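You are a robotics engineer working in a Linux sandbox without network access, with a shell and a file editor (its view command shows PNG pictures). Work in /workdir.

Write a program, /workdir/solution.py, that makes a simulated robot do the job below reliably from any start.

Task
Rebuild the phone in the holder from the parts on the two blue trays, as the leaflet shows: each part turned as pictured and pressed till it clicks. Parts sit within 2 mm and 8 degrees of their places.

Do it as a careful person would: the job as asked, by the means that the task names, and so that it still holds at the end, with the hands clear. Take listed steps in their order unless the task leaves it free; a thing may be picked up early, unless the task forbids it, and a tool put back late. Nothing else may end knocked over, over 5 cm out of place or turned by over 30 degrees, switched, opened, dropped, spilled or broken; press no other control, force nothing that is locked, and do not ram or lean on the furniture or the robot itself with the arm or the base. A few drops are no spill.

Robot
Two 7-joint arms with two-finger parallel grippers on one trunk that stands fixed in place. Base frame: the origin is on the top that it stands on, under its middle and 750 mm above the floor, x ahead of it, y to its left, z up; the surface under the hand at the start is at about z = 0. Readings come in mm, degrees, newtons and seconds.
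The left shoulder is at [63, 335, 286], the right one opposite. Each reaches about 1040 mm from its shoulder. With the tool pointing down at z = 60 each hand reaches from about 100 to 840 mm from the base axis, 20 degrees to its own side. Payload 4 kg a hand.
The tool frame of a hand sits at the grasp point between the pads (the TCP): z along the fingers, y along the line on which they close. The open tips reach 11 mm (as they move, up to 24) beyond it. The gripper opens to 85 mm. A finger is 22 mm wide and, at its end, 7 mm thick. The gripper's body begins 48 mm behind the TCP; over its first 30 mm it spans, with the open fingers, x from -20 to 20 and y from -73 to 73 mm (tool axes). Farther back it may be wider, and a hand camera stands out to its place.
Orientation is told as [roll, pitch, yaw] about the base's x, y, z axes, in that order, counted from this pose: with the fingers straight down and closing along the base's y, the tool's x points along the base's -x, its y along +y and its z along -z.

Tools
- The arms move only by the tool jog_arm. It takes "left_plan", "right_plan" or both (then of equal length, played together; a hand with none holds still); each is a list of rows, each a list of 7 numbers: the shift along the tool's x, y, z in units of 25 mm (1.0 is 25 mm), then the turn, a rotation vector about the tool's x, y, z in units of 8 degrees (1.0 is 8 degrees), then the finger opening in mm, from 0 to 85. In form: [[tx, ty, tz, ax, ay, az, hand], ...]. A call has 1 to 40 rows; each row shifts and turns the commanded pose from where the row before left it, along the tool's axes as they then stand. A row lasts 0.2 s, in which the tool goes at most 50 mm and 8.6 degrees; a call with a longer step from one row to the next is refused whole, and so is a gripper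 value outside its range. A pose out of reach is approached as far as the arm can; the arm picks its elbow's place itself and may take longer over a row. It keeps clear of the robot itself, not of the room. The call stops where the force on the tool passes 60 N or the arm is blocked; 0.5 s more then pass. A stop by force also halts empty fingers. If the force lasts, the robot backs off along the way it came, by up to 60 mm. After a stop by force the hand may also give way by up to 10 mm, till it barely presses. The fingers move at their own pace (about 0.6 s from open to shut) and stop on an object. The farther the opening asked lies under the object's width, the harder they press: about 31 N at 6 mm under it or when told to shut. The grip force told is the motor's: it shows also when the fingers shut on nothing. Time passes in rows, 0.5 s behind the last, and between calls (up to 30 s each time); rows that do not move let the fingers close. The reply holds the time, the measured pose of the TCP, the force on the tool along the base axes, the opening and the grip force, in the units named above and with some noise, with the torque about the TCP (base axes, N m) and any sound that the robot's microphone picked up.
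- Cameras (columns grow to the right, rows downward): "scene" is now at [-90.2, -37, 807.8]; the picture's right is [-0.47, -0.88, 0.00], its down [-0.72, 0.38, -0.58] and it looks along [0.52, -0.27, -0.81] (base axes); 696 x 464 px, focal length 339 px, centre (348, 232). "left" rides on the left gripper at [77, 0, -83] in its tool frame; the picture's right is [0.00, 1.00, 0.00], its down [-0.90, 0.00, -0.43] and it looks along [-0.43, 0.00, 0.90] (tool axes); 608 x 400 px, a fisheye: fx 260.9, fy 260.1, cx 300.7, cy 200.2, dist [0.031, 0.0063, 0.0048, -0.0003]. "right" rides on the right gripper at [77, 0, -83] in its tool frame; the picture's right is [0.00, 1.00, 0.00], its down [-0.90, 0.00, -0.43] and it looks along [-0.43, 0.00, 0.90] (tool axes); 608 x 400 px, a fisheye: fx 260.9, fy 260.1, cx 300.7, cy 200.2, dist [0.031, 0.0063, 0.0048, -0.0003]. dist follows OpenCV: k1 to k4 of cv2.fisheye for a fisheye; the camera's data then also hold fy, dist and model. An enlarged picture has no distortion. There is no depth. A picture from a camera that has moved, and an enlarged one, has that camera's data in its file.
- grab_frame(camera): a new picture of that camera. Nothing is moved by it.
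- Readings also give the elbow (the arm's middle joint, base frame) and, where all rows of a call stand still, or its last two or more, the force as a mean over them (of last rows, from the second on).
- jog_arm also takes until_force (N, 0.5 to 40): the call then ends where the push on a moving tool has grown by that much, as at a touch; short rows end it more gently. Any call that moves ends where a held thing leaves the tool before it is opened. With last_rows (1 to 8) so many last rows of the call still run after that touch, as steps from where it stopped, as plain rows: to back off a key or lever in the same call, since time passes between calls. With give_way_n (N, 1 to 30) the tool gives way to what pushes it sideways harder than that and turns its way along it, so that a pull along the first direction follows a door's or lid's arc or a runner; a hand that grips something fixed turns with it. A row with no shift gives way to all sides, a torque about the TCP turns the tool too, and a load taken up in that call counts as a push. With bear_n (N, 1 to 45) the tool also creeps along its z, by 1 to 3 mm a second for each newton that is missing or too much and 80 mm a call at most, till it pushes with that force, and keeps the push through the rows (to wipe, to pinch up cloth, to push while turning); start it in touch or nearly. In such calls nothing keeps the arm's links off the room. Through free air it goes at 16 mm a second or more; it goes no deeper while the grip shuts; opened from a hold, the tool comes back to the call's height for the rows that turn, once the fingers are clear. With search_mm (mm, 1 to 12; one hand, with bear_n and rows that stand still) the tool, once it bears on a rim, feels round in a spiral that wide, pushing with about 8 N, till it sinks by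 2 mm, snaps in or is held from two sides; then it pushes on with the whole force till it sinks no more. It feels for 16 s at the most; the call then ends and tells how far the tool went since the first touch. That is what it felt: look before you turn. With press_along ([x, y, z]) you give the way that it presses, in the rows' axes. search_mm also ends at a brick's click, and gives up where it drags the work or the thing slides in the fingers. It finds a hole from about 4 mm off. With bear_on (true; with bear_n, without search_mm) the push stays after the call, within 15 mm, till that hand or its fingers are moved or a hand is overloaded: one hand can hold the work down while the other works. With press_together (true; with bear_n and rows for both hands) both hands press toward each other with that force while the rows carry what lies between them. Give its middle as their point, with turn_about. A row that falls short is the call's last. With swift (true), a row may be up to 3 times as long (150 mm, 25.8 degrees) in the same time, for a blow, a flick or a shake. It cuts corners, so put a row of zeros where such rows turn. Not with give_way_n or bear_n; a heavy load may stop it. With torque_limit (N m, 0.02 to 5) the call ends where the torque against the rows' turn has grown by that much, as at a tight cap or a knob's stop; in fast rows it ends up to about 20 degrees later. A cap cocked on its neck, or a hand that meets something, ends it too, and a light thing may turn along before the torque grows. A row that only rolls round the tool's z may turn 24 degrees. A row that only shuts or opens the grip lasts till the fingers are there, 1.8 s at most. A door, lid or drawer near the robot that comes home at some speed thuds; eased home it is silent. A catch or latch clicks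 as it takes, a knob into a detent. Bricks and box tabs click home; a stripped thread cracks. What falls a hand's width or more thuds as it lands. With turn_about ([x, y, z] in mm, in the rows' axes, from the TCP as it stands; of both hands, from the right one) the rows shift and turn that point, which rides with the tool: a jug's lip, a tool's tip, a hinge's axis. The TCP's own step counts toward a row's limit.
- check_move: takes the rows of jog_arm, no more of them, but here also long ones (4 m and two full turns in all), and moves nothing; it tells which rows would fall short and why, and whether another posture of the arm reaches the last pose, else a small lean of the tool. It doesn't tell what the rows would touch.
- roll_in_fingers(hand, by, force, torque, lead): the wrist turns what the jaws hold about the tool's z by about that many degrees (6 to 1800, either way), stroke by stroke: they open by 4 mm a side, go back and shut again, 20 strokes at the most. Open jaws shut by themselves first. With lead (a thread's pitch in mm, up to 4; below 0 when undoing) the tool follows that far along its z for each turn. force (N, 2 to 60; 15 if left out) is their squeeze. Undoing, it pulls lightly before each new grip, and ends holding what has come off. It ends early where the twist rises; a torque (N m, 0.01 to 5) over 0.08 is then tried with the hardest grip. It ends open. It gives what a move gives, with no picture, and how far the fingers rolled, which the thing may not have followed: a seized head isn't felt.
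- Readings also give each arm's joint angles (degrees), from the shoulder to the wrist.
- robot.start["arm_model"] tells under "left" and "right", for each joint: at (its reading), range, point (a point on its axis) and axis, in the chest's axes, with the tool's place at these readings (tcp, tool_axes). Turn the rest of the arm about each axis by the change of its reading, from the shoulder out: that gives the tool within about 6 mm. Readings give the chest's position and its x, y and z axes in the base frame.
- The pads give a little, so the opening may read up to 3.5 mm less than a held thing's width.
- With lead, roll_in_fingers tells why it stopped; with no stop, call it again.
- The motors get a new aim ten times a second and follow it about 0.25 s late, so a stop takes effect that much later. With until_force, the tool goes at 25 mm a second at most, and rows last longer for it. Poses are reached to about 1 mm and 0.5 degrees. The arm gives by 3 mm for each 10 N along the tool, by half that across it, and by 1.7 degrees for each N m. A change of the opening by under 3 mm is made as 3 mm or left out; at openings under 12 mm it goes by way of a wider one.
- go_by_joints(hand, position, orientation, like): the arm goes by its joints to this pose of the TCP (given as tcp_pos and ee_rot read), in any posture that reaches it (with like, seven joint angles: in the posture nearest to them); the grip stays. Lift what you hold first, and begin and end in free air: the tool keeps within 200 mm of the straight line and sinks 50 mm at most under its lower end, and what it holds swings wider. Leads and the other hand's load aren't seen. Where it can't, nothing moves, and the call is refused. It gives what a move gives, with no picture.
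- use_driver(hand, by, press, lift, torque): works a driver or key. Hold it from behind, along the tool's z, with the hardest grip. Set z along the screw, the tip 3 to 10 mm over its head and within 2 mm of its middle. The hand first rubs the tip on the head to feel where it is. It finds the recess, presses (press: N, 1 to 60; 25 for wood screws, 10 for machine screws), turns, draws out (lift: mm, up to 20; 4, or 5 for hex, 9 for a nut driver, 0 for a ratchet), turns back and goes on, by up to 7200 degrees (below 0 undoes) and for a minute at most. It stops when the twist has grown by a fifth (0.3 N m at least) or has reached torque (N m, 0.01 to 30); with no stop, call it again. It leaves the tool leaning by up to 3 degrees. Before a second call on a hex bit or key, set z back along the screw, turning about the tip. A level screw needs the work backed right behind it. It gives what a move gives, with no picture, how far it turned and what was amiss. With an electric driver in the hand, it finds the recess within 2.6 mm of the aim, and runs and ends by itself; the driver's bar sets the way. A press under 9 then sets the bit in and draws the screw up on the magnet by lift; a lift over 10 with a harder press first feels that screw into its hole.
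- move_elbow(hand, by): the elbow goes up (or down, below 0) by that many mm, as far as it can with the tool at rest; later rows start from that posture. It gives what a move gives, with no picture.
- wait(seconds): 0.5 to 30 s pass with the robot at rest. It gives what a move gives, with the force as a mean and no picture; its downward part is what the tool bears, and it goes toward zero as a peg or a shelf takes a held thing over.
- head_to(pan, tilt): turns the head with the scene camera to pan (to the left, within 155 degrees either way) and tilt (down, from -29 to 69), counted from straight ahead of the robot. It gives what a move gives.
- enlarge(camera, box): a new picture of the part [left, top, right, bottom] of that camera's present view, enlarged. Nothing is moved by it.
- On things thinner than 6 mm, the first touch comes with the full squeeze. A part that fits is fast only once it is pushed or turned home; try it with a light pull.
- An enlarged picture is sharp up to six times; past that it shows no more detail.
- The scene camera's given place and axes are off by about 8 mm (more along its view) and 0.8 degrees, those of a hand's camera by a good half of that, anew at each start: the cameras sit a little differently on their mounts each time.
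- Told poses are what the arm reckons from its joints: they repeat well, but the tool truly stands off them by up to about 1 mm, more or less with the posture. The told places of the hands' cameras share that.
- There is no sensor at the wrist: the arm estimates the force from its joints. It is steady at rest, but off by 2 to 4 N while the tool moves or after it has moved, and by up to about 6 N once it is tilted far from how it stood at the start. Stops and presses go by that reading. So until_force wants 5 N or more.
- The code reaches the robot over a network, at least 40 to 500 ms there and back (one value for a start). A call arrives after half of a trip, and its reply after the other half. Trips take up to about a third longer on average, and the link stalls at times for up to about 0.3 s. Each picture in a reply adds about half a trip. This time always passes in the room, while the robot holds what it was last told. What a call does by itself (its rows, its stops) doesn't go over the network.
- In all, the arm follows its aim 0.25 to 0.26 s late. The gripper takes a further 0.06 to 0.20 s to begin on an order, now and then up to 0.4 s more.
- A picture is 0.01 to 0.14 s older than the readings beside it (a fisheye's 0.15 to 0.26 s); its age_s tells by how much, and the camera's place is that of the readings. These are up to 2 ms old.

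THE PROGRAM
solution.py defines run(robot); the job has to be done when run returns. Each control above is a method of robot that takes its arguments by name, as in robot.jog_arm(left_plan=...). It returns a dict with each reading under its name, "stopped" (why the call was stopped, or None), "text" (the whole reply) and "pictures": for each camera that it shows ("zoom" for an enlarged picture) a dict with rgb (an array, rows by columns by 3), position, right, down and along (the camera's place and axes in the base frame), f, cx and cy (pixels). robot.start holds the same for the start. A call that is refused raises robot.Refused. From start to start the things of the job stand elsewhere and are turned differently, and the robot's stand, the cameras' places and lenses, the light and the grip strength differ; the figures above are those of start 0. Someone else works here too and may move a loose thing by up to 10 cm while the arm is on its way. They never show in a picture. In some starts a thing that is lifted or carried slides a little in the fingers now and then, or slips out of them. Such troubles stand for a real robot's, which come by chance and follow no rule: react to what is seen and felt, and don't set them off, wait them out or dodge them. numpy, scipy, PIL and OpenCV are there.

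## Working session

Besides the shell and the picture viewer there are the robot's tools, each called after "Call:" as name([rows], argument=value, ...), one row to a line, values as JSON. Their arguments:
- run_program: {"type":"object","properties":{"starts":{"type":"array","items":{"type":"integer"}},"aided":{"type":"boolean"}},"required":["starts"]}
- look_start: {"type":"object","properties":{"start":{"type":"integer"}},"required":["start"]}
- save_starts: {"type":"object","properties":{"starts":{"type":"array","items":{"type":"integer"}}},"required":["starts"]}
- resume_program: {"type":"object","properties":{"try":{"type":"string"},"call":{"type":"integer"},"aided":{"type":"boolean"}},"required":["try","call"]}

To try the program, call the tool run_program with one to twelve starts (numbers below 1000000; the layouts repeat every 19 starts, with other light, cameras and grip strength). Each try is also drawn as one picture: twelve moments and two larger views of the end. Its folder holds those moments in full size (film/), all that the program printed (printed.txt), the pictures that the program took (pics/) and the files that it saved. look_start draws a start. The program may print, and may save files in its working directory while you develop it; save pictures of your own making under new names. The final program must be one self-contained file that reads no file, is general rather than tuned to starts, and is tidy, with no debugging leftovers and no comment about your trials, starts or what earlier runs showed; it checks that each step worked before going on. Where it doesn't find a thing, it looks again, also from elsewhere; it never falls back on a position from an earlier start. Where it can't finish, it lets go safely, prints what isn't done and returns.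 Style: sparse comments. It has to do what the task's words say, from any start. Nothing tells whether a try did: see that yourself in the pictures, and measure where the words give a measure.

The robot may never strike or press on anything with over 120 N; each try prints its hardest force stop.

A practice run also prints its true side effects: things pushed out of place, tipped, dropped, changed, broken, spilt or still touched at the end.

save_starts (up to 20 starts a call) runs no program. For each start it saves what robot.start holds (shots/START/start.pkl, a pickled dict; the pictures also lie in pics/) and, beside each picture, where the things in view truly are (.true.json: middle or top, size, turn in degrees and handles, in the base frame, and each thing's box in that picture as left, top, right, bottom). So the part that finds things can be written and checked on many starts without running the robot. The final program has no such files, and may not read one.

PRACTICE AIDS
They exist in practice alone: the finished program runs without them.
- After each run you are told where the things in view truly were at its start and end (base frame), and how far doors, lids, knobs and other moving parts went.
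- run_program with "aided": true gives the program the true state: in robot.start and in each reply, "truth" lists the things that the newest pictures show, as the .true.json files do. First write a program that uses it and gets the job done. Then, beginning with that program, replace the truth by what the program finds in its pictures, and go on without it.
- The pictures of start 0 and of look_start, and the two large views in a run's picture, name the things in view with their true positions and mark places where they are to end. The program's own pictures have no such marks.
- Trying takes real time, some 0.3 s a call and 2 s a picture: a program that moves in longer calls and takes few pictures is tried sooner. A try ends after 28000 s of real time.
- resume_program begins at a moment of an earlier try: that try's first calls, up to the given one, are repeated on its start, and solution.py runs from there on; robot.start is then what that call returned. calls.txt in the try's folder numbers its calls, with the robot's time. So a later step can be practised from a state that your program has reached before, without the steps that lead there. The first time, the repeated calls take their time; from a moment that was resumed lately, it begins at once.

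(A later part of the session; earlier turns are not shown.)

```bash
cd /workdir && ls && wc -l src/*.py dev.py exp.py
```

```text
ba.py
base.py
build.sh
cl.sh
dev.py
exp.py
exp0.py
final.py
fr.py
kin.py
lg.py
mb.py
mkset.py
mont.py
pics
rb.py
runs
sh.py
shots
sm.py
solution.py
src
src_026
src_031
src_034
start0
tl.py
tmp
tv.py
vis.py
   91 src/a_geom.py
  195 src/b_model.py
  358 src/c_vision.py
  273 src/d_arm.py
  664 src/e_job.py
   92 dev.py
   36 exp.py
 1709 total
```

```bash
cd /workdir && cat src/a_geom.py src/b_model.py
```

```text
"""Rebuilds the phone in the holder from the parts on the two blue trays, in the leaflet's order."""
from collections import Counter
from contextlib import suppress
from dataclasses import dataclass
from itertools import product

import cv2
import numpy as np
from scipy.fft import irfft2, next_fast_len, rfft2
from scipy.spatial.distance import cdist
from scipy.spatial.transform import Rotation


# Poses are 4 x 4 matrices, in millimetres and degrees.

def turn(vector):
    return cv2.Rodrigues(np.radians(np.asarray(vector, float)))[0]


def turn_of(matrix):
    return Rotation.from_matrix(matrix[:3, :3]).as_rotvec(degrees=True)


def pose(position=(0, 0, 0), axes=None, yaw=0.0):
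    out = np.eye(4)
    out[:3, :3] = turn([0, 0, yaw]) if axes is None else axes
    out[:3, 3] = position
    return out


def inverse(a):
    return pose(-a[:3, :3].T @ a[:3, 3], a[:3, :3].T)


def apply(a, points):
    return np.asarray(points, float) @ a[:3, :3].T + a[:3, 3]


def nudged(a, step):
    """The pose shifted along and turned about its own axes."""
    return a @ pose(step[:3], turn(step[3:]))


def difference(a, b):
    d = inverse(a) @ b
    return np.r_[d[:3, 3], turn_of(d)]


def raised(a, height):
    return pose((0, 0, height)) @ a


def at_height(a, z):
    return raised(a, z - a[2, 3])


def bearing(vector):
    return float(np.degrees(np.arctan2(vector[1], vector[0])))


def yaw_of(a):
    return bearing(a[:2, 0])


def levelled(a, z=None):
    return pose((a[0, 3], a[1, 3], a[2, 3] if z is None else z), yaw=yaw_of(a))


def tilt_of(a):
    return float(np.degrees(np.arccos(np.clip(abs(a[2, 2]), 0, 1))))


def wrapped(angle, period=360):
    return (angle + period / 2) % period - period / 2


def square_up(axes):
    u, _, v = np.linalg.svd(np.asarray(axes, float))
    return u @ v


def on_level(place, eye, z):
    """The pose moved along the line of sight to that height."""
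    line = place[:3, 3] - eye
    return pose(line * (z - place[2, 3]) / line[2]) @ place


def turned_like(place, like, period):
    """Of the poses that look the same, the one that is turned most like the given one."""
    apart = yaw_of(inverse(place) @ like)
    return place @ pose(yaw=apart - wrapped(apart, period) if period else apart)
# The things, each as slabs of one colour: x to the phone's right, y to its top, z up from the foot.

def slab(x, y, w, h, corner, low, high=None, fillet=0.0):
    return x, y, w, h, corner, low, low if high is None else high, fillet


def disc(x, y, diameter, low, high=None, fillet=0.0):
    return slab(x, y, diameter, diameter, diameter / 2, low, high, fillet)


def rib(x0, y0, x1, y1):
    return slab((x0 + x1) / 2, (y0 + y1) / 2, x1 - x0 or 1.2, y1 - y0 or 1.2, 0, FLOOR, RIM, 0.9)


FLOOR, RIM = 17.6, 19.6
FAINT = 0.08
EDGE_NOISE = 0.25
PLATE = slab(0, 0, 81.5, 166, 0.8, 11.8)
TABS = [slab(x, 0, 23, 20.4, 0, 0, 5.3) for x in (-52.5, 52.5)]
CLAMPS = [slab(0, y, 43.5, 15, 1, 12, 18, 0.55) for y in (-72.2, 72.2)]
SCREWS = [disc(x, y, 6.15, 20.25) for x in (-12, 12) for y in (-73, 73)]
RIBS = [
    rib(-24.5, 60.5, -2.5, 60.5), rib(1.5, 58.4, 11.5, 58.4), rib(15.5, 58.9, 23.5, 58.9),
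    rib(1.5, 47.6, 11.5, 47.6), rib(15.5, 47.1, 23.5, 47.1),
    rib(-26.45, 47.5, -26.45, 58.5), rib(-0.5, 47.5, -0.5, 58.5), rib(13.5, 49, 13.5, 57), rib(25.45, 49, 25.45, 57),
    rib(-25, 45.45, 25, 45.45), rib(-26.95, 13.5, -26.95, 43.5), rib(26.95, 13.5, 26.95, 43.5),
    rib(-26.5, 11.45, 25.5, 11.45), rib(-14.45, -38.5, -14.45, 9.5), rib(-26.5, -16.55, -16.5, -16.55),
    rib(-26, -24.6, -17, -24.6), rib(-26, -37.5, -17, -37.5), rib(27.4, -38.5, 27.4, 9.5),
    rib(-24.5, -40.55, 25.5, -40.55), rib(-26.45, -57.5, -26.45, -42.5), rib(6, -57.5, 6, -42.5),
    rib(26.45, -57.5, 26.45, -42.5), rib(-24.5, -59.5, 4, -59.5), rib(8, -59.5, 24.5, -59.5)]
FRAME = [PLATE, slab(0, 0, 59, 127, 10.5, RIM), *CLAMPS, *SCREWS, *RIBS]
RELIEF = [slab(*PLATE[:5], 0, 11.8), slab(0, 0, 59, 127, 10.5, FLOOR), *TABS, *CLAMPS, *SCREWS, *RIBS,
          *[s for side in (-1, 1) for s in (rib(side * 28.9, -56, side * 28.9, 56), disc(side * 53.7, 0, 10, 5.3, 8),
                                            rib(-22, side * 62.9, 22, side * 62.9))]]
SLABS = {
    "earpiece": [slab(0, 0, 11.95, 8.95, 1.3, 0.2, 4.55, 0.35), slab(0, 0, 9, 5.5, 1.1, 4.55)],
    "front camera": [slab(0, 0, 9.85, 9.85, 0.9, 0.2, 4.5, 0.3), slab(0, 0, 7.5, 7.5, 0.8, 4.6, 5.05),
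                     disc(0, 0, 4.1, 5.25)],
    "rear camera": [slab(0, 0, 23.9, 12.8, 1.6, 0.2, 4.55, 0.35), slab(0, 0, 22.35, 11.35, 1.1, 4.85),
                    disc(-5.5, 0, 8.3, 6.35), disc(-5.5, 0, 6.55, 6.35), slab(6.5, 0, 7, 7, 0, 4.95),
                    disc(6.5, 0, 5.65, 5.75), disc(6.5, 0, 4.4, 5.75)],
    "main board": [slab(0, 0, 52, 32, 2.1, 1, 2.05, 0.1), slab(-10, 5, 24.8, 15.8, 1, 2.1),
                   slab(-10, 5, 22.85, 13.8, 0.4, 2.1), slab(12.9, 4, 14.9, 18, 0.5, 2.1, 3.25, 0.3),
                   slab(12.9, 4, 11.7, 14.1, 0, 3.35), disc(-23, 12.5, 3.9, 2.1), disc(23, -12.5, 3.9, 2.1)],
    "shield can": [slab(0, 0, 23.9, 14.9, 1.05, 0.1, 2.35, 0.3), slab(0, 0, 20, 11, 1.1, 2.45),
                   *[disc(x, y, 1, 2.45) for x in (-7, 7) for y in (-3, 3)]],
    "charging board": [slab(0, 0, 30.4, 16.95, 1.55, 1, 2, 0.15), slab(10.4, -7.95, 9, 8, 1.2, 2.4, 5.1, 1.3),
                       disc(-7, -3.5, 4.05, 2, 3.1), slab(6.25, 4.85, 8.5, 0.6, 0, 2.05),
                       slab(6.25, 3.15, 8.5, 0.6, 0, 2.05)],
    "loudspeaker": [slab(0, 0, 18.4, 17, 2.1, 0.1, 5, 0.55), slab(0, -2, 13.9, 9.4, 1.1, 5.2),
                    slab(0, 6.2, 12, 2.5, 0, 5.15)],
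    "vibration motor": [disc(0, 0, 10.95, 0.1, 3.95, 0.85), disc(0, 0, 8.5, 4.15)],
    "sim reader": [slab(0, 0, 11.9, 25.9, 0.8, 0.1, 2.5, 0.2), slab(0, 0, 11.25, 25.3, 0.7, 3.35),
                   *[slab(0, y, 7.1, 7.6, 0, 3.5) for y in (-6.3, 6.3)]],
    "slim battery": [slab(0, 0, 38.9, 49.5, 1.3, 0, 5.1, 0.5), slab(0, 23.15, 39, 3.1, 0, 5.1),
                     slab(14.1, -11.2, 9, 12, 0, 5.1), slab(-12, -17.6, 8, 8, 0, 5.1)],
    "flex strip": [slab(0, 0, 12.1, 57.5, 0, 3.08, 3.4), *[slab(0, y, 12.1, 5, 0, 3.45) for y in (-31.25, 31.25)]],
    "port bracket": [slab(0, 0, 29.9, 10.85, 1.6, 4, 5, 0.2), *[slab(x, 0, 6, 3, 0, 5.05) for x in (-7, 7)]],
    "board cover": [slab(0, 0, 51.1, 31.05, 1.7, 4, 5, 0.3), *[slab(x, 0, 16, 22, 0, 5.15) for x in (-12, 12)],
                    *[slab(x, 0, 10.1, 3.1, 0, 5.15) for x in (-12, 12)]],
    "teal back cover": [slab(0, 0, 60.1, 127.8, 10.5, 0, 5.9, 2.65), slab(-12, 51, 24.6, 12.9, 5, 6.35),
                        disc(5.4, 51.1, 3.85, 6.3)],
}
LEGS = {
    "main board": [slab(0, 0, 49.6, 29.6, 0, 0, 1)],
    "charging board": [slab(0, 0, 28.8, 15.2, 0, 0, 1)],
    "flex strip": [slab(0, y, 12.6, 5, 0, 0, 3.1) for y in (-31.25, 31.25)],
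    "port bracket": [slab(x, 0, 2, 10.85, 0, 0, 4) for x in (-14, 14)],
    "board cover": [slab(x, 0, 2, 31, 0, 0, 4) for x in (-24.5, 24.5)],
}
PALETTE = {"black": (15, 16, 16), "slate": (34, 36, 38), "silver": (75, 76, 70), "gold": (78, 64, 30),
           "red": (62, 18, 15), "pink": (73, 53, 41), "green": (20, 42, 25), "teal": (13, 56, 51),
           "yellow": (106, 82, 12), "orange": (88, 52, 21), "cream": (120, 115, 82), "olive": (40, 36, 25)}
COLOURS = {
    "earpiece": "silver black", "front camera": "gold black silver",
    "rear camera": "silver black silver black olive silver black",
    "main board": "black gold black silver pink gold gold", "shield can": "silver silver black black black black",
    "charging board": "green silver gold gold gold", "loudspeaker": "black slate red",
    "vibration motor": "red silver", "sim reader": "silver silver gold gold",
    "slim battery": "silver yellow green slate", "flex strip": "orange silver silver",
    "port bracket": "silver black black", "board cover": "black slate slate gold gold",
    "teal back cover": "teal slate cream"}

# The finger pads, wide open, as the hand's camera sees them: x along the tool's y, y along its z.
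PADS = [s for side in (-1, 1) for s in (slab(side * 46.35, -19.6, 6.7, 34.4, 0, -11, 11),
                                        slab(side * 47.15, -19.6, 5.1, 34.4, 0, 11.01))]
TRAY, FOOT, PROUD = 5.4, 13.0, 1.0


def fingers(opening):
    return [s for side in (-1, 1) for s in (slab(0, side * (opening / 2 + 3.6), 22, 7.2, 0, 2, 37.5),
                                            slab(0, side * (opening / 2 + 12), 13, 14, 0, 6, 60),
                                            slab(0, side * (opening / 2 + 12), 30, 22, 0, 34, 70))]


class Aspect:
    """A part with one of its faces up: turned by swing about its x or y axis. On its side, its foot is toward y."""

    def __init__(self, name, period, swing=0, axis=0):
        slabs, legs, colours = SLABS[name], LEGS.get(name, []), COLOURS[name].split()
        self.period, self.swing = 360 if swing == 90 else period, swing
        _, _, length, breadth, self.corner, *_ = slabs[0]
        rim = max(high for _, _, w, h, _, _, high, _ in slabs if w > 0.93 * length and h > 0.93 * breadth)
        axes = turn([swing, 0, 0]) @ turn([0, 0, 180 + 90 * axis if swing == 90 else 0])
        *self.size, self.rim = np.abs(axes @ [length, breadth, rim])
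        self.size = np.array(self.size)
        frame = pose([0, 0, self.rim / 2] - axes @ [0, 0, rim / 2], axes)
        colours += ["silver" if name == "port bracket" else "black"] * len(legs)
        self.whole = Shape(slabs + legs, 0.5, colours, True, frame)
        self.shape = self.whole if swing else Shape(slabs, 0.5, colours[:len(slabs)])
        self.top = self.rim if swing else float(self.shape.high.max())
        self.sole = np.array([(*xy, 0) for xy in product(*[np.linspace(-1, 1, 7) * (half - 0.3 * self.corner)
                                                            for half in self.size / 2])])

    def doubt(self, *spread):
        return [*spread[:5], spread[5] if self.period else 0.01]


@dataclass(eq=False)
class Part:
    name: str
    home: tuple     # its tray, and its pedestal's place there
    seat: tuple     # the middle of its foot in the phone
    symmetry: int   # the turn after which it looks the same; 0 if round
    grips: tuple    # those with room in the phone: the axis along which the fingers close, the shift across
    bite: float     # the height of the fingertips over its foot
    button: tuple = (0, 0)

    def __post_init__(self):
        self.aspect = Aspect(self.name, self.symmetry)
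        sides = [axis for axis in (0, 1)[:1 + (self.symmetry >= 180)] if self.size[1 - axis] < 19]
        self.aspects = [self.aspect, Aspect(self.name, self.symmetry, 180),
                        *(Aspect(self.name, self.symmetry, 90, axis) for axis in sides)]
        under = SLABS[self.name][0][5]
        self.pedestal = slab(*self.home[1:], *0.7 * self.size, 0, TRAY, FOOT + (under if under > 2 else 0))
        self.place = None
        self.failures, self.taken_for = Counter(), []

    def __getattr__(self, name):
        return getattr(self.aspect, name)

    def slabs_at(self, x, y, z):
        return [np.add(s, (x, y, 0, 0, 0, z, z, 0)) for s in SLABS[self.name]]

    def spare_grips(self):
        """The ways to take it when it lies badly."""
        if self.swing == 90:
            return [(0, 0)]
        if self.name == "flex strip" or not self.period:
            return self.grips
        grips = [(axis, shift) for axis in (0, 1) for shift in range(-48, 49, 4)
                 if self.size[axis] < 70 and abs(shift) <= self.size[1 - axis] / 2 - self.corner + 6]
        return [(axis, shift) for axis, shift in grips if self.name != "charging board" or axis == 0 or shift < -6]


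def parts_in_order():
    return [
        Part("earpiece", (0, 0, 58), (6.5, 53, FLOOR), 180, ((1, 0),), 1.1),
        Part("front camera", (0, 60, 58), (19.5, 53, FLOOR), 90, ((1, 4.5),), 1.3),
        Part("rear camera", (0, -62, 58), (-13.5, 53, FLOOR), 360, ((1, 0),), 1.5),
        Part("main board", (1, -80, 42), (0, 28.5, FLOOR), 360, ((0, 0),), -1.3, (-2, 0)),
        Part("shield can", (0, -62, 2), (-10, 33.5, RIM), 180, ((0, 0), (1, 0)), -1.5),
        Part("charging board", (0, 0, 2), (-10.35, -50, FLOOR), 360, ((0, 0),), -1.3, (-2, 0)),
        Part("loudspeaker", (0, 60, 2), (16.15, -50, FLOOR), 360, ((1, 1.5),), 1.5),
        Part("vibration motor", (0, 0, -54), (-21.5, -31, FLOOR), 0, ((0, 0),), 1.0),
        Part("sim reader", (0, -62, -54), (-21.5, -2.5, FLOOR), 180, ((0, 0),), 0.3),
        Part("slim battery", (1, -2.5, 48), (6.5, -14.5, FLOOR), 360, ((0, 3),), 2.0),
        Part("flex strip", (1, -2.5, -42), (-4, -15, RIM), 180, ((0, 29), (0, -29)), 0.3),
        Part("port bracket", (0, 60, -54), (-10.35, -48, RIM), 180, ((0, 0),), 1.7),
        Part("board cover", (1, -80, -42), (0, 28.5, RIM), 180, ((0, 0), (1, 0)), 1.7),
        Part("teal back cover", (1, 78, 4), (0, 0, RIM), 360, ((0, 0),), 0.5)]


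class Tray:
    def __init__(self, width, parts):
        self.parts = parts
        self.plate = slab(0, 0, width, 186, 8.5, 0, TRAY, 1.3)
        self.shape = Shape([self.plate] + [part.pedestal for part in parts], 1.5)
        self.place = None

    def home(self, part):
        return self.place @ pose((*part.home[1:], FOOT))

    def holds(self, part):
        return self.place is None or not part.swing and np.linalg.norm(difference(self.home(part), part.place)[:3]) < 4

    def laden(self):
        return [self.plate] + [s for part in self.parts for s in (
            part.pedestal, *(part.slabs_at(*part.home[1:], FOOT) if self.holds(part) else ()))]

    def move(self, place):
        riders = [part for part in self.parts if self.holds(part)]
        self.place = levelled(place, 0)
        for part in riders:
            part.place = self.home(part)
```

```bash
cd /workdir && cat src/c_vision.py
```

```text
# Seeing

class View:
    """A picture with its camera's pose: the told one, unless a better one is known."""

    def __init__(self, picture, camera=None, screens=()):
        self.rgb, self.screens = picture["rgb"], screens
        axes = square_up(np.array([picture["right"], picture["down"], picture["along"]]).T)
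        self.camera = pose(picture["position"], axes) if camera is None else camera
        self.focal = np.array([picture["f"], picture.get("fy", picture["f"])])
        self.centre = np.array([picture["cx"], picture["cy"]]) - 0.5
        self.dist = picture["dist"] if picture.get("model") == "fisheye" else None
        self.size = np.array(self.rgb.shape[1::-1])
        self.tone = cv2.GaussianBlur(np.sqrt(self.rgb.astype(np.float32) + 6), (0, 0), 0.9)
        self.fresh = np.ones(self.rgb.shape[:2], np.float32)

    def discount(self, shape, place):
        """Marks a known thing's edges, so that they count little for another's."""
        for pixel in np.rint(Edges(self, shape, place, 0).pixels).astype(int).tolist():
            cv2.circle(self.fresh, pixel, round(0.7 * self.focal[0] / self.camera[2, 3]), 0.3, -1)

    def project(self, points, camera=None):
        p = apply(inverse(self.camera if camera is None else camera), points)
        if self.dist is None:
            return p[..., :2] / np.maximum(p[..., 2:], 1) * self.focal + self.centre
        radius = np.maximum(np.linalg.norm(p[..., :2], axis=-1, keepdims=True), 1e-9)
        angle = np.arctan2(radius, p[..., 2:])
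        bent = angle * (1 + sum(k * angle ** (2 * i + 2) for i, k in enumerate(self.dist)))
        return p[..., :2] / radius * bent * self.focal + self.centre

    def inside(self, pixels, margin=1):
        return ((pixels >= margin) & (pixels <= self.size - 1 - margin)).all(-1)

    def scale(self, point):
        return self.focal[0] / max(apply(inverse(self.camera), point)[2], 1)

    @staticmethod
    def sample(image, pixels):
        pixels = pixels.astype(np.float32)
        return cv2.remap(image, pixels[..., 0], pixels[..., 1], cv2.INTER_LINEAR, borderMode=cv2.BORDER_REPLICATE)

    def grain(self, middle, size, cell):
        """On the level plane through middle: two layers for how the edges run, six for how the colours rise."""
        steps = (np.arange(size) - size // 2) * cell
        x, y = np.meshgrid(middle[0] + steps, middle[1] + steps)
        pixels = self.project(np.dstack([x, y, np.full_like(x, middle[2])]))
        blur = 0.4 * cell * self.scale(middle)
        image = self.sample(cv2.GaussianBlur(self.tone, (0, 0), blur) if blur > 0.6 else self.tone, pixels)
        gx, gy = (cv2.Sobel(image, cv2.CV_32F, *order, scale=1 / 8) for order in ((1, 0), (0, 1)))
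        energy = (gx * gx + gy * gy).sum(2)
        valid = cv2.erode(self.inside(pixels).astype(np.uint8), np.ones((5, 5))) * self.sample(self.fresh, pixels) ** 0.5
        gx, gy = (g * (valid / np.sqrt(energy + cv2.blur(energy, (7, 7)) + FAINT ** 2))[..., None] for g in (gx, gy))
        layers = np.dstack([(gx * gx - gy * gy).sum(2), 2 * (gx * gy).sum(2), gx, gy])
        return cv2.GaussianBlur(layers, (0, 0), 0.6).transpose(2, 0, 1)


class Shape:
    """Points round a thing's slabs. It shows their outlines; if wired, also their creases and upright edges."""

    def __init__(self, slabs, spacing=0.8, colours=(), wired=False, frame=np.eye(4)):
        self.slabs, self.spacing, self.wired, self.frame = np.array(slabs, float), spacing, wired, frame
        rows = []
        for index, (x, y, w, h, corner, low, high, fillet) in enumerate(self.slabs):
            core = np.array([w / 2 - corner, h / 2 - corner])
            for quarter, signs in enumerate(((1, 1), (-1, 1), (-1, -1), (1, -1))):
                normal = np.round([np.cos(quarter * np.pi / 2), np.sin(quarter * np.pi / 2)])
                half = core[1 - quarter % 2] - (0 if corner else 0.3)
                count = int(round(2 * half / spacing)) if half > 0.4 else 0
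                for along in (np.arange(count) + 0.5) / max(count, 1) * 2 * half - half:
                    point = normal * [w / 2, h / 2] + along * normal[::-1]
                    rows.append([x + point[0], y + point[1], *normal, low, high, fillet, index])
                count = int(round(corner * np.pi / 2 / spacing))
                for angle in (quarter + (np.arange(count) + 0.5) / max(count, 1)) * np.pi / 2:
                    normal = np.array([np.cos(angle), np.sin(angle)])
                    point = core * signs + corner * normal
                    rows.append([x + point[0], y + point[1], *normal, low, high, fillet, index])
        rows = np.array(rows)
        self.xy, self.normal, self.low, self.high, self.fillet = rows[:, :2], rows[:, 2:4], *rows[:, 4:7].T
        self.slab = rows[:, 7].astype(int)
        self.radius = np.linalg.norm(self.xy, axis=1).max()
        self.level = np.median(apply(frame, np.c_[self.xy, self.high if frame[2, 2] > 0 else self.low])[:, 2])
        self.contrast = np.zeros((2, len(rows), 3))
        if colours:
            tones = np.sqrt(np.array([(np.nan,) * 3] + [PALETTE[colour] for colour in colours]) + 6)
            for below, nearness in enumerate((100 + self.slabs[:, 6], 100 - self.slabs[:, 5])):
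                outside, inside = (np.c_[np.ones(len(rows)), (self.distance(self.xy + way * self.normal) < 0)
                                         * (nearness + np.arange(len(slabs)) / 1000)].argmax(1) for way in (0.2, -0.2))
                step = np.nan_to_num(tones[outside] - tones[inside]) * (1 - 2 * below)
                self.contrast[below] = step / (np.linalg.norm(step, axis=1, keepdims=True) + 1e-6)

    def edges(self, eye):
        """What shows from eye: points, their tangents, and the colour steps across them."""
        eye = apply(inverse(self.frame), eye)
        outward, upward = ((eye[:2] - self.xy) * self.normal).sum(1), eye[2] - self.high
        near, above, below = outward > 0, upward > 0, eye[2] < self.low
        thick = self.high - self.low
        creased = near & self.wired & (thick > 2)
        upper = np.where(thick > 0.05, (near != above) | creased, above)
        lower = (thick > 0.05) & ((near != below) | creased)
        slant = np.where(near == above, 0.7, np.abs([upward, outward]) / np.hypot(outward, upward))
        inset, sunk = self.fillet * (1 - slant)
        points = [np.c_[self.xy - inset[:, None] * self.normal, self.high - sunk][upper], np.c_[self.xy, self.low][lower]]
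        source = np.r_[np.flatnonzero(upper), np.flatnonzero(lower)]
        tangents = np.c_[self.normal[source, ::-1] * [-1, 1], np.zeros(len(source))]
        contrast = (self.contrast[0] * above[:, None] + self.contrast[1] * below[:, None])[source]
        if self.wired:
            body = np.flatnonzero(self.slab == 0)
            for index in body[near[body] != np.roll(near[body], 1)]:
                heights = np.arange(self.low[index] + 0.3, self.high[index] - 0.3, self.spacing)
                points.append(np.c_[np.tile(self.xy[index], (len(heights), 1)), heights])
                source = np.r_[source, np.full(len(heights), index)]
        points, extra = np.vstack(points), len(source) - len(tangents)
        tangents, contrast = np.r_[tangents, np.tile([0, 0, 1], (extra, 1))], np.r_[contrast, np.zeros((extra, 3))]
        seen = ~self.hides(points, eye, -0.05, self.slab[source])
        return apply(self.frame, points[seen]), tangents[seen] @ self.frame[:3, :3].T, contrast[seen]

    def template(self, axes, eye, top, size, cell):
        """The edges as View.grain would show them, turned by axes about the point top."""
        points, tangents, contrast = self.edges(eye @ axes + top)
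        flatten = np.c_[np.eye(2), -eye[:2] / eye[2]] @ axes
        column, row = np.rint(flatten @ (points - top).T / cell).astype(int) % size
        x, y = flatten @ tangents.T
        length = np.hypot(x, y) + 1e-6
        run = np.array([y * y - x * x, -2 * x * y]) / length ** 2
        weight = 1 - 0.8 * self.wired * np.average(run, axis=1, weights=length) @ run
        layers = [*run * length]
        if contrast.any():
            layers += [*1.5 * contrast.T * y, *-1.5 * contrast.T * x]
        template = [np.bincount(row * size + column, layer * weight / (weight @ length), size * size) for layer in layers]
        return np.array(template, np.float32).reshape(-1, size, size)

    def distance(self, points):
        """From each point to each slab, seen from above."""
        middle, half, corner = self.slabs[:, :2], self.slabs[:, 2:4] / 2, self.slabs[:, 4]
        beyond = np.abs(points[:, None, :2] - middle) - half + corner[:, None]
        return np.linalg.norm(beyond.clip(0), axis=2) + beyond.max(2).clip(None, 0) - corner

    def height(self, points, margin):
        """The top of the highest slab within margin of each point."""
        return np.where(self.distance(points) < margin, self.slabs[:, 6], -np.inf).max(1)

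    def hides(self, points, eye, grow=0.0, own=None):
        """Which points lie behind one of the solid slabs; own names the slab that each point is on."""
        hidden = np.zeros(len(points), bool)
        for index, (x, y, w, h, corner, low, high, fillet) in enumerate(self.slabs):
            if high - low > 0.3:
                half = np.array([w, h]) / 2 + grow - 0.2 * corner
                ends = np.array([[*([x, y] - half), low], [*([x, y] + half), high + grow - 0.3 * fillet]])
                with np.errstate(divide="ignore", invalid="ignore"):
                    hits = (ends[:, None] - points) / (eye - points)
                behind = hits.min(0).max(1).clip(1e-3) < hits.max(0).min(1)
                hidden |= behind if own is None else behind & (own != index)
        return hidden


class Edges:
    """The brightness and colour steps across a shape's outlines in one view."""

    def __init__(self, view, shape, place, reach, screens=()):
        eye = view.camera[:3, 3]
        points, tangents, contrast = shape.edges(apply(inverse(place), eye))
        pixels = view.project(apply(place, points))
        seen = view.inside(pixels, 4)
        for screen, screen_place, grow in (*view.screens, *screens):
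            back = inverse(screen_place)
            seen &= ~screen.hides(apply(back @ place, points), apply(back, eye), grow)
        self.view, self.points, self.pixels = view, points[seen], pixels[seen]
        self.scale = view.scale(place[:3, 3])
        self.count = int(seen.sum())
        if not self.count:
            return
        along = (view.project(apply(place, self.points + 0.1 * tangents[seen])) - self.pixels) / (0.1 * self.scale)
        self.length = np.linalg.norm(along, axis=1) + 1e-6
        along /= self.length[:, None]
        self.across = along[:, ::-1] * [-1, 1]
        self.span = int(reach * self.scale) + 3
        steps = np.arange(-self.span - 1, self.span + 2)
        grid = self.pixels[:, None] + steps[:, None] * self.across[:, None]
        side = max(1.0, 0.2 * self.scale)
        profile = sum(view.sample(view.tone, grid + k * side * along[:, None]) for k in (-1, 0, 1)) / 3
        step, self.coloured = (profile[:, 2:] - profile[:, :-2]) / 2, contrast[seen].any(1)
        self.step = np.where(self.coloured[:, None], (step * contrast[seen, None]).sum(2).clip(0),
                             np.linalg.norm(step, axis=2))

    def shift(self, place, camera=None):
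        """How far each point moves across its outline, in pixels."""
        return ((self.view.project(apply(place, self.points), camera) - self.pixels) * self.across).sum(1)

    def slope(self, place):
        here = self.shift(place)
        return np.array([self.shift(nudged(place, 0.01 * unit)) - here for unit in np.eye(6)]).T / 0.01

    def nearest(self, expected, window):
        """The best step near each expected offset, and how clear it is."""
        step = self.step
        offsets = np.arange(1, step.shape[1] - 1) - self.span
        peak = (step[:, 1:-1] >= step[:, :-2]) & (step[:, 1:-1] > step[:, 2:])
        closeness = np.exp(-0.5 * ((offsets - expected[:, None]) / window) ** 2)
        best = np.argmax(peak * np.sqrt(step[:, 1:-1]) * closeness, axis=1)
        rows = np.arange(self.count)
        a, b, c = step[rows, best], step[rows, best + 1], step[rows, best + 2]
        found = offsets[best] + np.clip((a - c) / np.minimum(2 * (a - 2 * b + c), -1e-6), -0.5, 0.5)
        return found, peak[rows, best] * b ** 2 / (b ** 2 + FAINT ** 2)


@dataclass
class Sighting:
    place: np.ndarray
    share: float    # of its edges that the pictures bear out
    count: int
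    merit: float = 0.0


def share(sighting):
    return sighting.share


def rank(find):
    return find[0]


def vote(edge_sets, shape, place, reach, swing):
    """The shift and turn in the thing's own plane that puts most of its outline on steps."""
    cell = max(0.2, 1.2 / max(e.scale for e in edge_sets), reach / 12)
    shifts = np.arange(-int(reach / cell), int(reach / cell) + 1) * cell
    angle = np.degrees(cell / shape.radius)
    yaws = np.arange(-int(swing / angle), int(swing / angle) + 1) * angle
    grid = np.stack(np.meshgrid(shifts, shifts, yaws), -1).reshape(-1, 3)
    score = np.zeros(len(grid))
    for e in edge_sets:
        some = slice(None, None, 1 + e.count // 300)
        strength = e.step[some] / (e.step[some] + 2 * FAINT)
        strength = cv2.GaussianBlur(strength, (0, 1), max(0.5, 0.4 * cell * e.scale))
        strength -= 0.7 * cv2.GaussianBlur(strength, (0, 1), max(3, 2 * cell * e.scale))
        index = np.rint(grid @ e.slope(place)[some][:, [0, 1, 5]].T).astype(int) + e.span
        score += strength[np.arange(len(strength)), index.clip(0, 2 * e.span)].sum(1) * some.step
    x, y, yaw = grid[np.argmax(score)]
    return nudged(place, [x, y, 0, 0, 0, yaw])


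def fit(views, shape, guess, doubt, reach=0.0, swing=0.0, screens=(), windows=(0.5, 0.3, 0.2)):
    """Refines a pose. doubt is the spread allowed round the guess along and about each of its axes."""
    def edges(at, width):
        return [e for e in (Edges(v, shape, at, width, screens) for v in views) if e.count]

    place = guess
    while reach > 0.4:
        sets = edges(place, 1.5 * reach + np.radians(swing) * shape.radius)
        if sets:
            place = vote(sets, shape, place, reach, swing)
        reach, swing = (reach / 4, swing / 3) if reach > 2 else (0, 0)
    for window in windows:
        sets = edges(place, 2 * window)
        if not sets:
            return Sighting(place, 0.0, 0)
        for _ in range(4):
            matrix = np.diag(1 / np.square(doubt))
            pull = -matrix @ difference(guess, place)
            agreement = []
            for e in sets:
                width = max(window * e.scale, 5 * window)
                here = e.shift(place)
                found, clear = e.nearest(here, width)
                miss = found - here
                agreement.append(clear * np.clip(1 - (miss / (1.5 * width)) ** 2, 0, 1) ** 2)
                slope = e.slope(place)
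                weight = agreement[-1] / (EDGE_NOISE * max(e.scale, 5)) ** 2
                matrix += slope.T * weight @ slope
                pull += slope.T @ (weight * miss)
            place = nudged(place, np.linalg.solve(matrix, pull))
    return judged(place, sets, agreement)


def judged(place, sets, agreement):
    """The merit of a find rests on its weakest side and on its coloured marks as well."""
    agreement = np.concatenate([a * e.view.sample(e.view.fresh, e.pixels[None])[0] for a, e in zip(agreement, sets)])
    length = np.concatenate([e.length for e in sets])
    marks = length * np.concatenate([e.coloured for e in sets])
    outward = np.vstack([e.across * np.sign(((e.pixels - e.pixels.mean(0)) * e.across).sum(1))[:, None] for e in sets])
    sides = (np.array([turn([0, 0, angle])[0, :2] for angle in range(0, 360, 30)]) @ outward.T).clip(0) ** 6 * length
    overall, weakest = np.average(agreement, weights=length), (sides @ agreement / (sides.sum(1) + 1)).min()
    merit = (overall + weakest) / 2 + 0.4 * marks @ (agreement - 0.4) / (marks.sum() + 10)
    return Sighting(place, overall, len(length), merit)


def candidates(views, shape, middle, reach, attitudes, count=1, depth=0.0, cell=None):
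    """Poses within reach of middle where the edges run as the shape's do. Two views tell the height as well."""
    cell = cell or float(np.clip(shape.radius / 18, 0.8 / views[0].scale(middle), 2))
    top = np.array([0, 0, shape.level])
    margin, cells = int(shape.radius / cell) + 3, int(reach / cell)
    size = next_fast_len(2 * (margin + cells) + 1, real=True)
    inner = slice(size // 2 - cells, size // 2 + cells + 1)
    spectra = [rfft2(view.grain(middle + top, size, cell)) for view in views]
    eyes = [view.camera[:3, 3] - middle - top for view in views]
    parallax = eyes[0][:2] / eyes[0][2] - eyes[-1][:2] / eyes[-1][2]
    rises = np.linspace(-depth, depth, 41)
    shifts = np.rint(np.outer(rises, parallax) / cell).astype(int)
    span = np.abs(shifts).max()
    line = np.zeros((2 * span + 1, 2 * span + 1), np.uint8)
    line[span + shifts[:, 1], span + shifts[:, 0]] = 1
    line = cv2.dilate(np.pad(line, 1), cv2.getStructuringElement(cv2.MORPH_CROSS, (3, 3))) if depth else line

    def scores(axes):
        templates = (rfft2(shape.template(axes, eye, top, size, cell)).conj() for eye in eyes)
        return [irfft2((t * spectrum[:len(t)]).sum(0), (size, size)) for t, spectrum in zip(templates, spectra)]

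    best = np.full((2 * cells + 1,) * 2, -1.0, np.float32)
    best_turn = np.zeros(best.shape, int)
    for index, axes in enumerate(attitudes):
        maps = scores(axes)
        score = (maps[0] + cv2.dilate(maps[-1], line))[inner, inner] / 2
        best_turn[score > best] = index
        best = np.maximum(best, score)
    found = []
    for _ in range(count):
        row, column = np.unravel_index(np.argmax(best), best.shape)
        axes = attitudes[best_turn[row, column]]
        along = (shifts + [column, row] + inner.start).clip(0, size - 1)
        rise = rises[np.argmax(scores(axes)[-1][along[:, 1], along[:, 0]])]
        spot = np.r_[(np.array([column, row]) - cells) * cell, 0]
        spot += (eyes[0] - spot) * rise / eyes[0][2]
        found.append((float(best[row, column]), pose(middle + top + spot - axes @ top, axes)))
        cv2.circle(best, (int(column), int(row)), margin // 3, -1, -1)
    return found


def turns(yaws, steepest=0.0, step=1.0):
    """Each of the yaws at each tilt up to the steepest."""
    steps = np.arange(-int(steepest / step), int(steepest / step) + 1) * step
    tilts = [turn([x, y, 0]) for x in steps for y in steps if np.hypot(x, y) <= steepest]
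    return [tilt @ turn([0, 0, yaw]) for tilt in tilts for yaw in yaws]


def recognise(views, aspect, spot, reach):
    """Where a part may lie in this aspect, however it leans: poses with their merits, the best first."""
    shape, period = aspect.whole, aspect.period
    steepest = min(31 if aspect.swing else 46, np.degrees(np.arctan(14 / aspect.size.min())) + 9)
    rough = turns(np.arange(0, period or 1, 7.5), steepest, 11 if steepest < 30 else 15)
    slight = turns((-4, -2, 0, 2, 4) if period else [0], 12, 4)

    def fitted(guess):
        """The two views may be a little at odds, so each judges the fit by itself."""
        place = fit(views, shape, guess, aspect.doubt(3, 3, 3, 8, 8, 5), windows=(1, 0.7, 0.5, 0.3)).place
        each = [fit([view], shape, place, aspect.doubt(1, 1, 1, 2, 2, 1), 1.3) for view in views]
        middle = np.mean([seen.place[:3, 3] for seen in each], 0)
        return np.mean([seen.merit for seen in each]), pose(middle, place[:3, :3])

    found = []
    for _, place in candidates(views, shape, spot, reach, rough, 4, 15, max(0.9, shape.radius / 16)):
        near, cell = [place[:3, :3] @ nudge for nudge in slight], max(0.4, shape.radius / 36)
        found.append(fitted(candidates(views, shape, place[:3, 3], 3 + shape.radius / 13, near, 1, 5, cell)[0][1]))
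    found.sort(key=rank, reverse=True)
    top, angle = pose((0, 0, aspect.top)), min(9, 250 / shape.radius)
    for size in (1, 0.5) * int(found[0][0] > 0.25):
        steps = np.vstack([np.eye(6)[2:5], -np.eye(6)[2:5]]) * size * [0, 0, 3, angle, angle, 0]
        guesses = [levelled(found[0][1] @ top), *(nudged(found[0][1] @ top, step) for step in steps)]
        found[0] = max(found[0], *(fitted(guess @ inverse(top)) for guess in guesses), key=rank)
    return found
```

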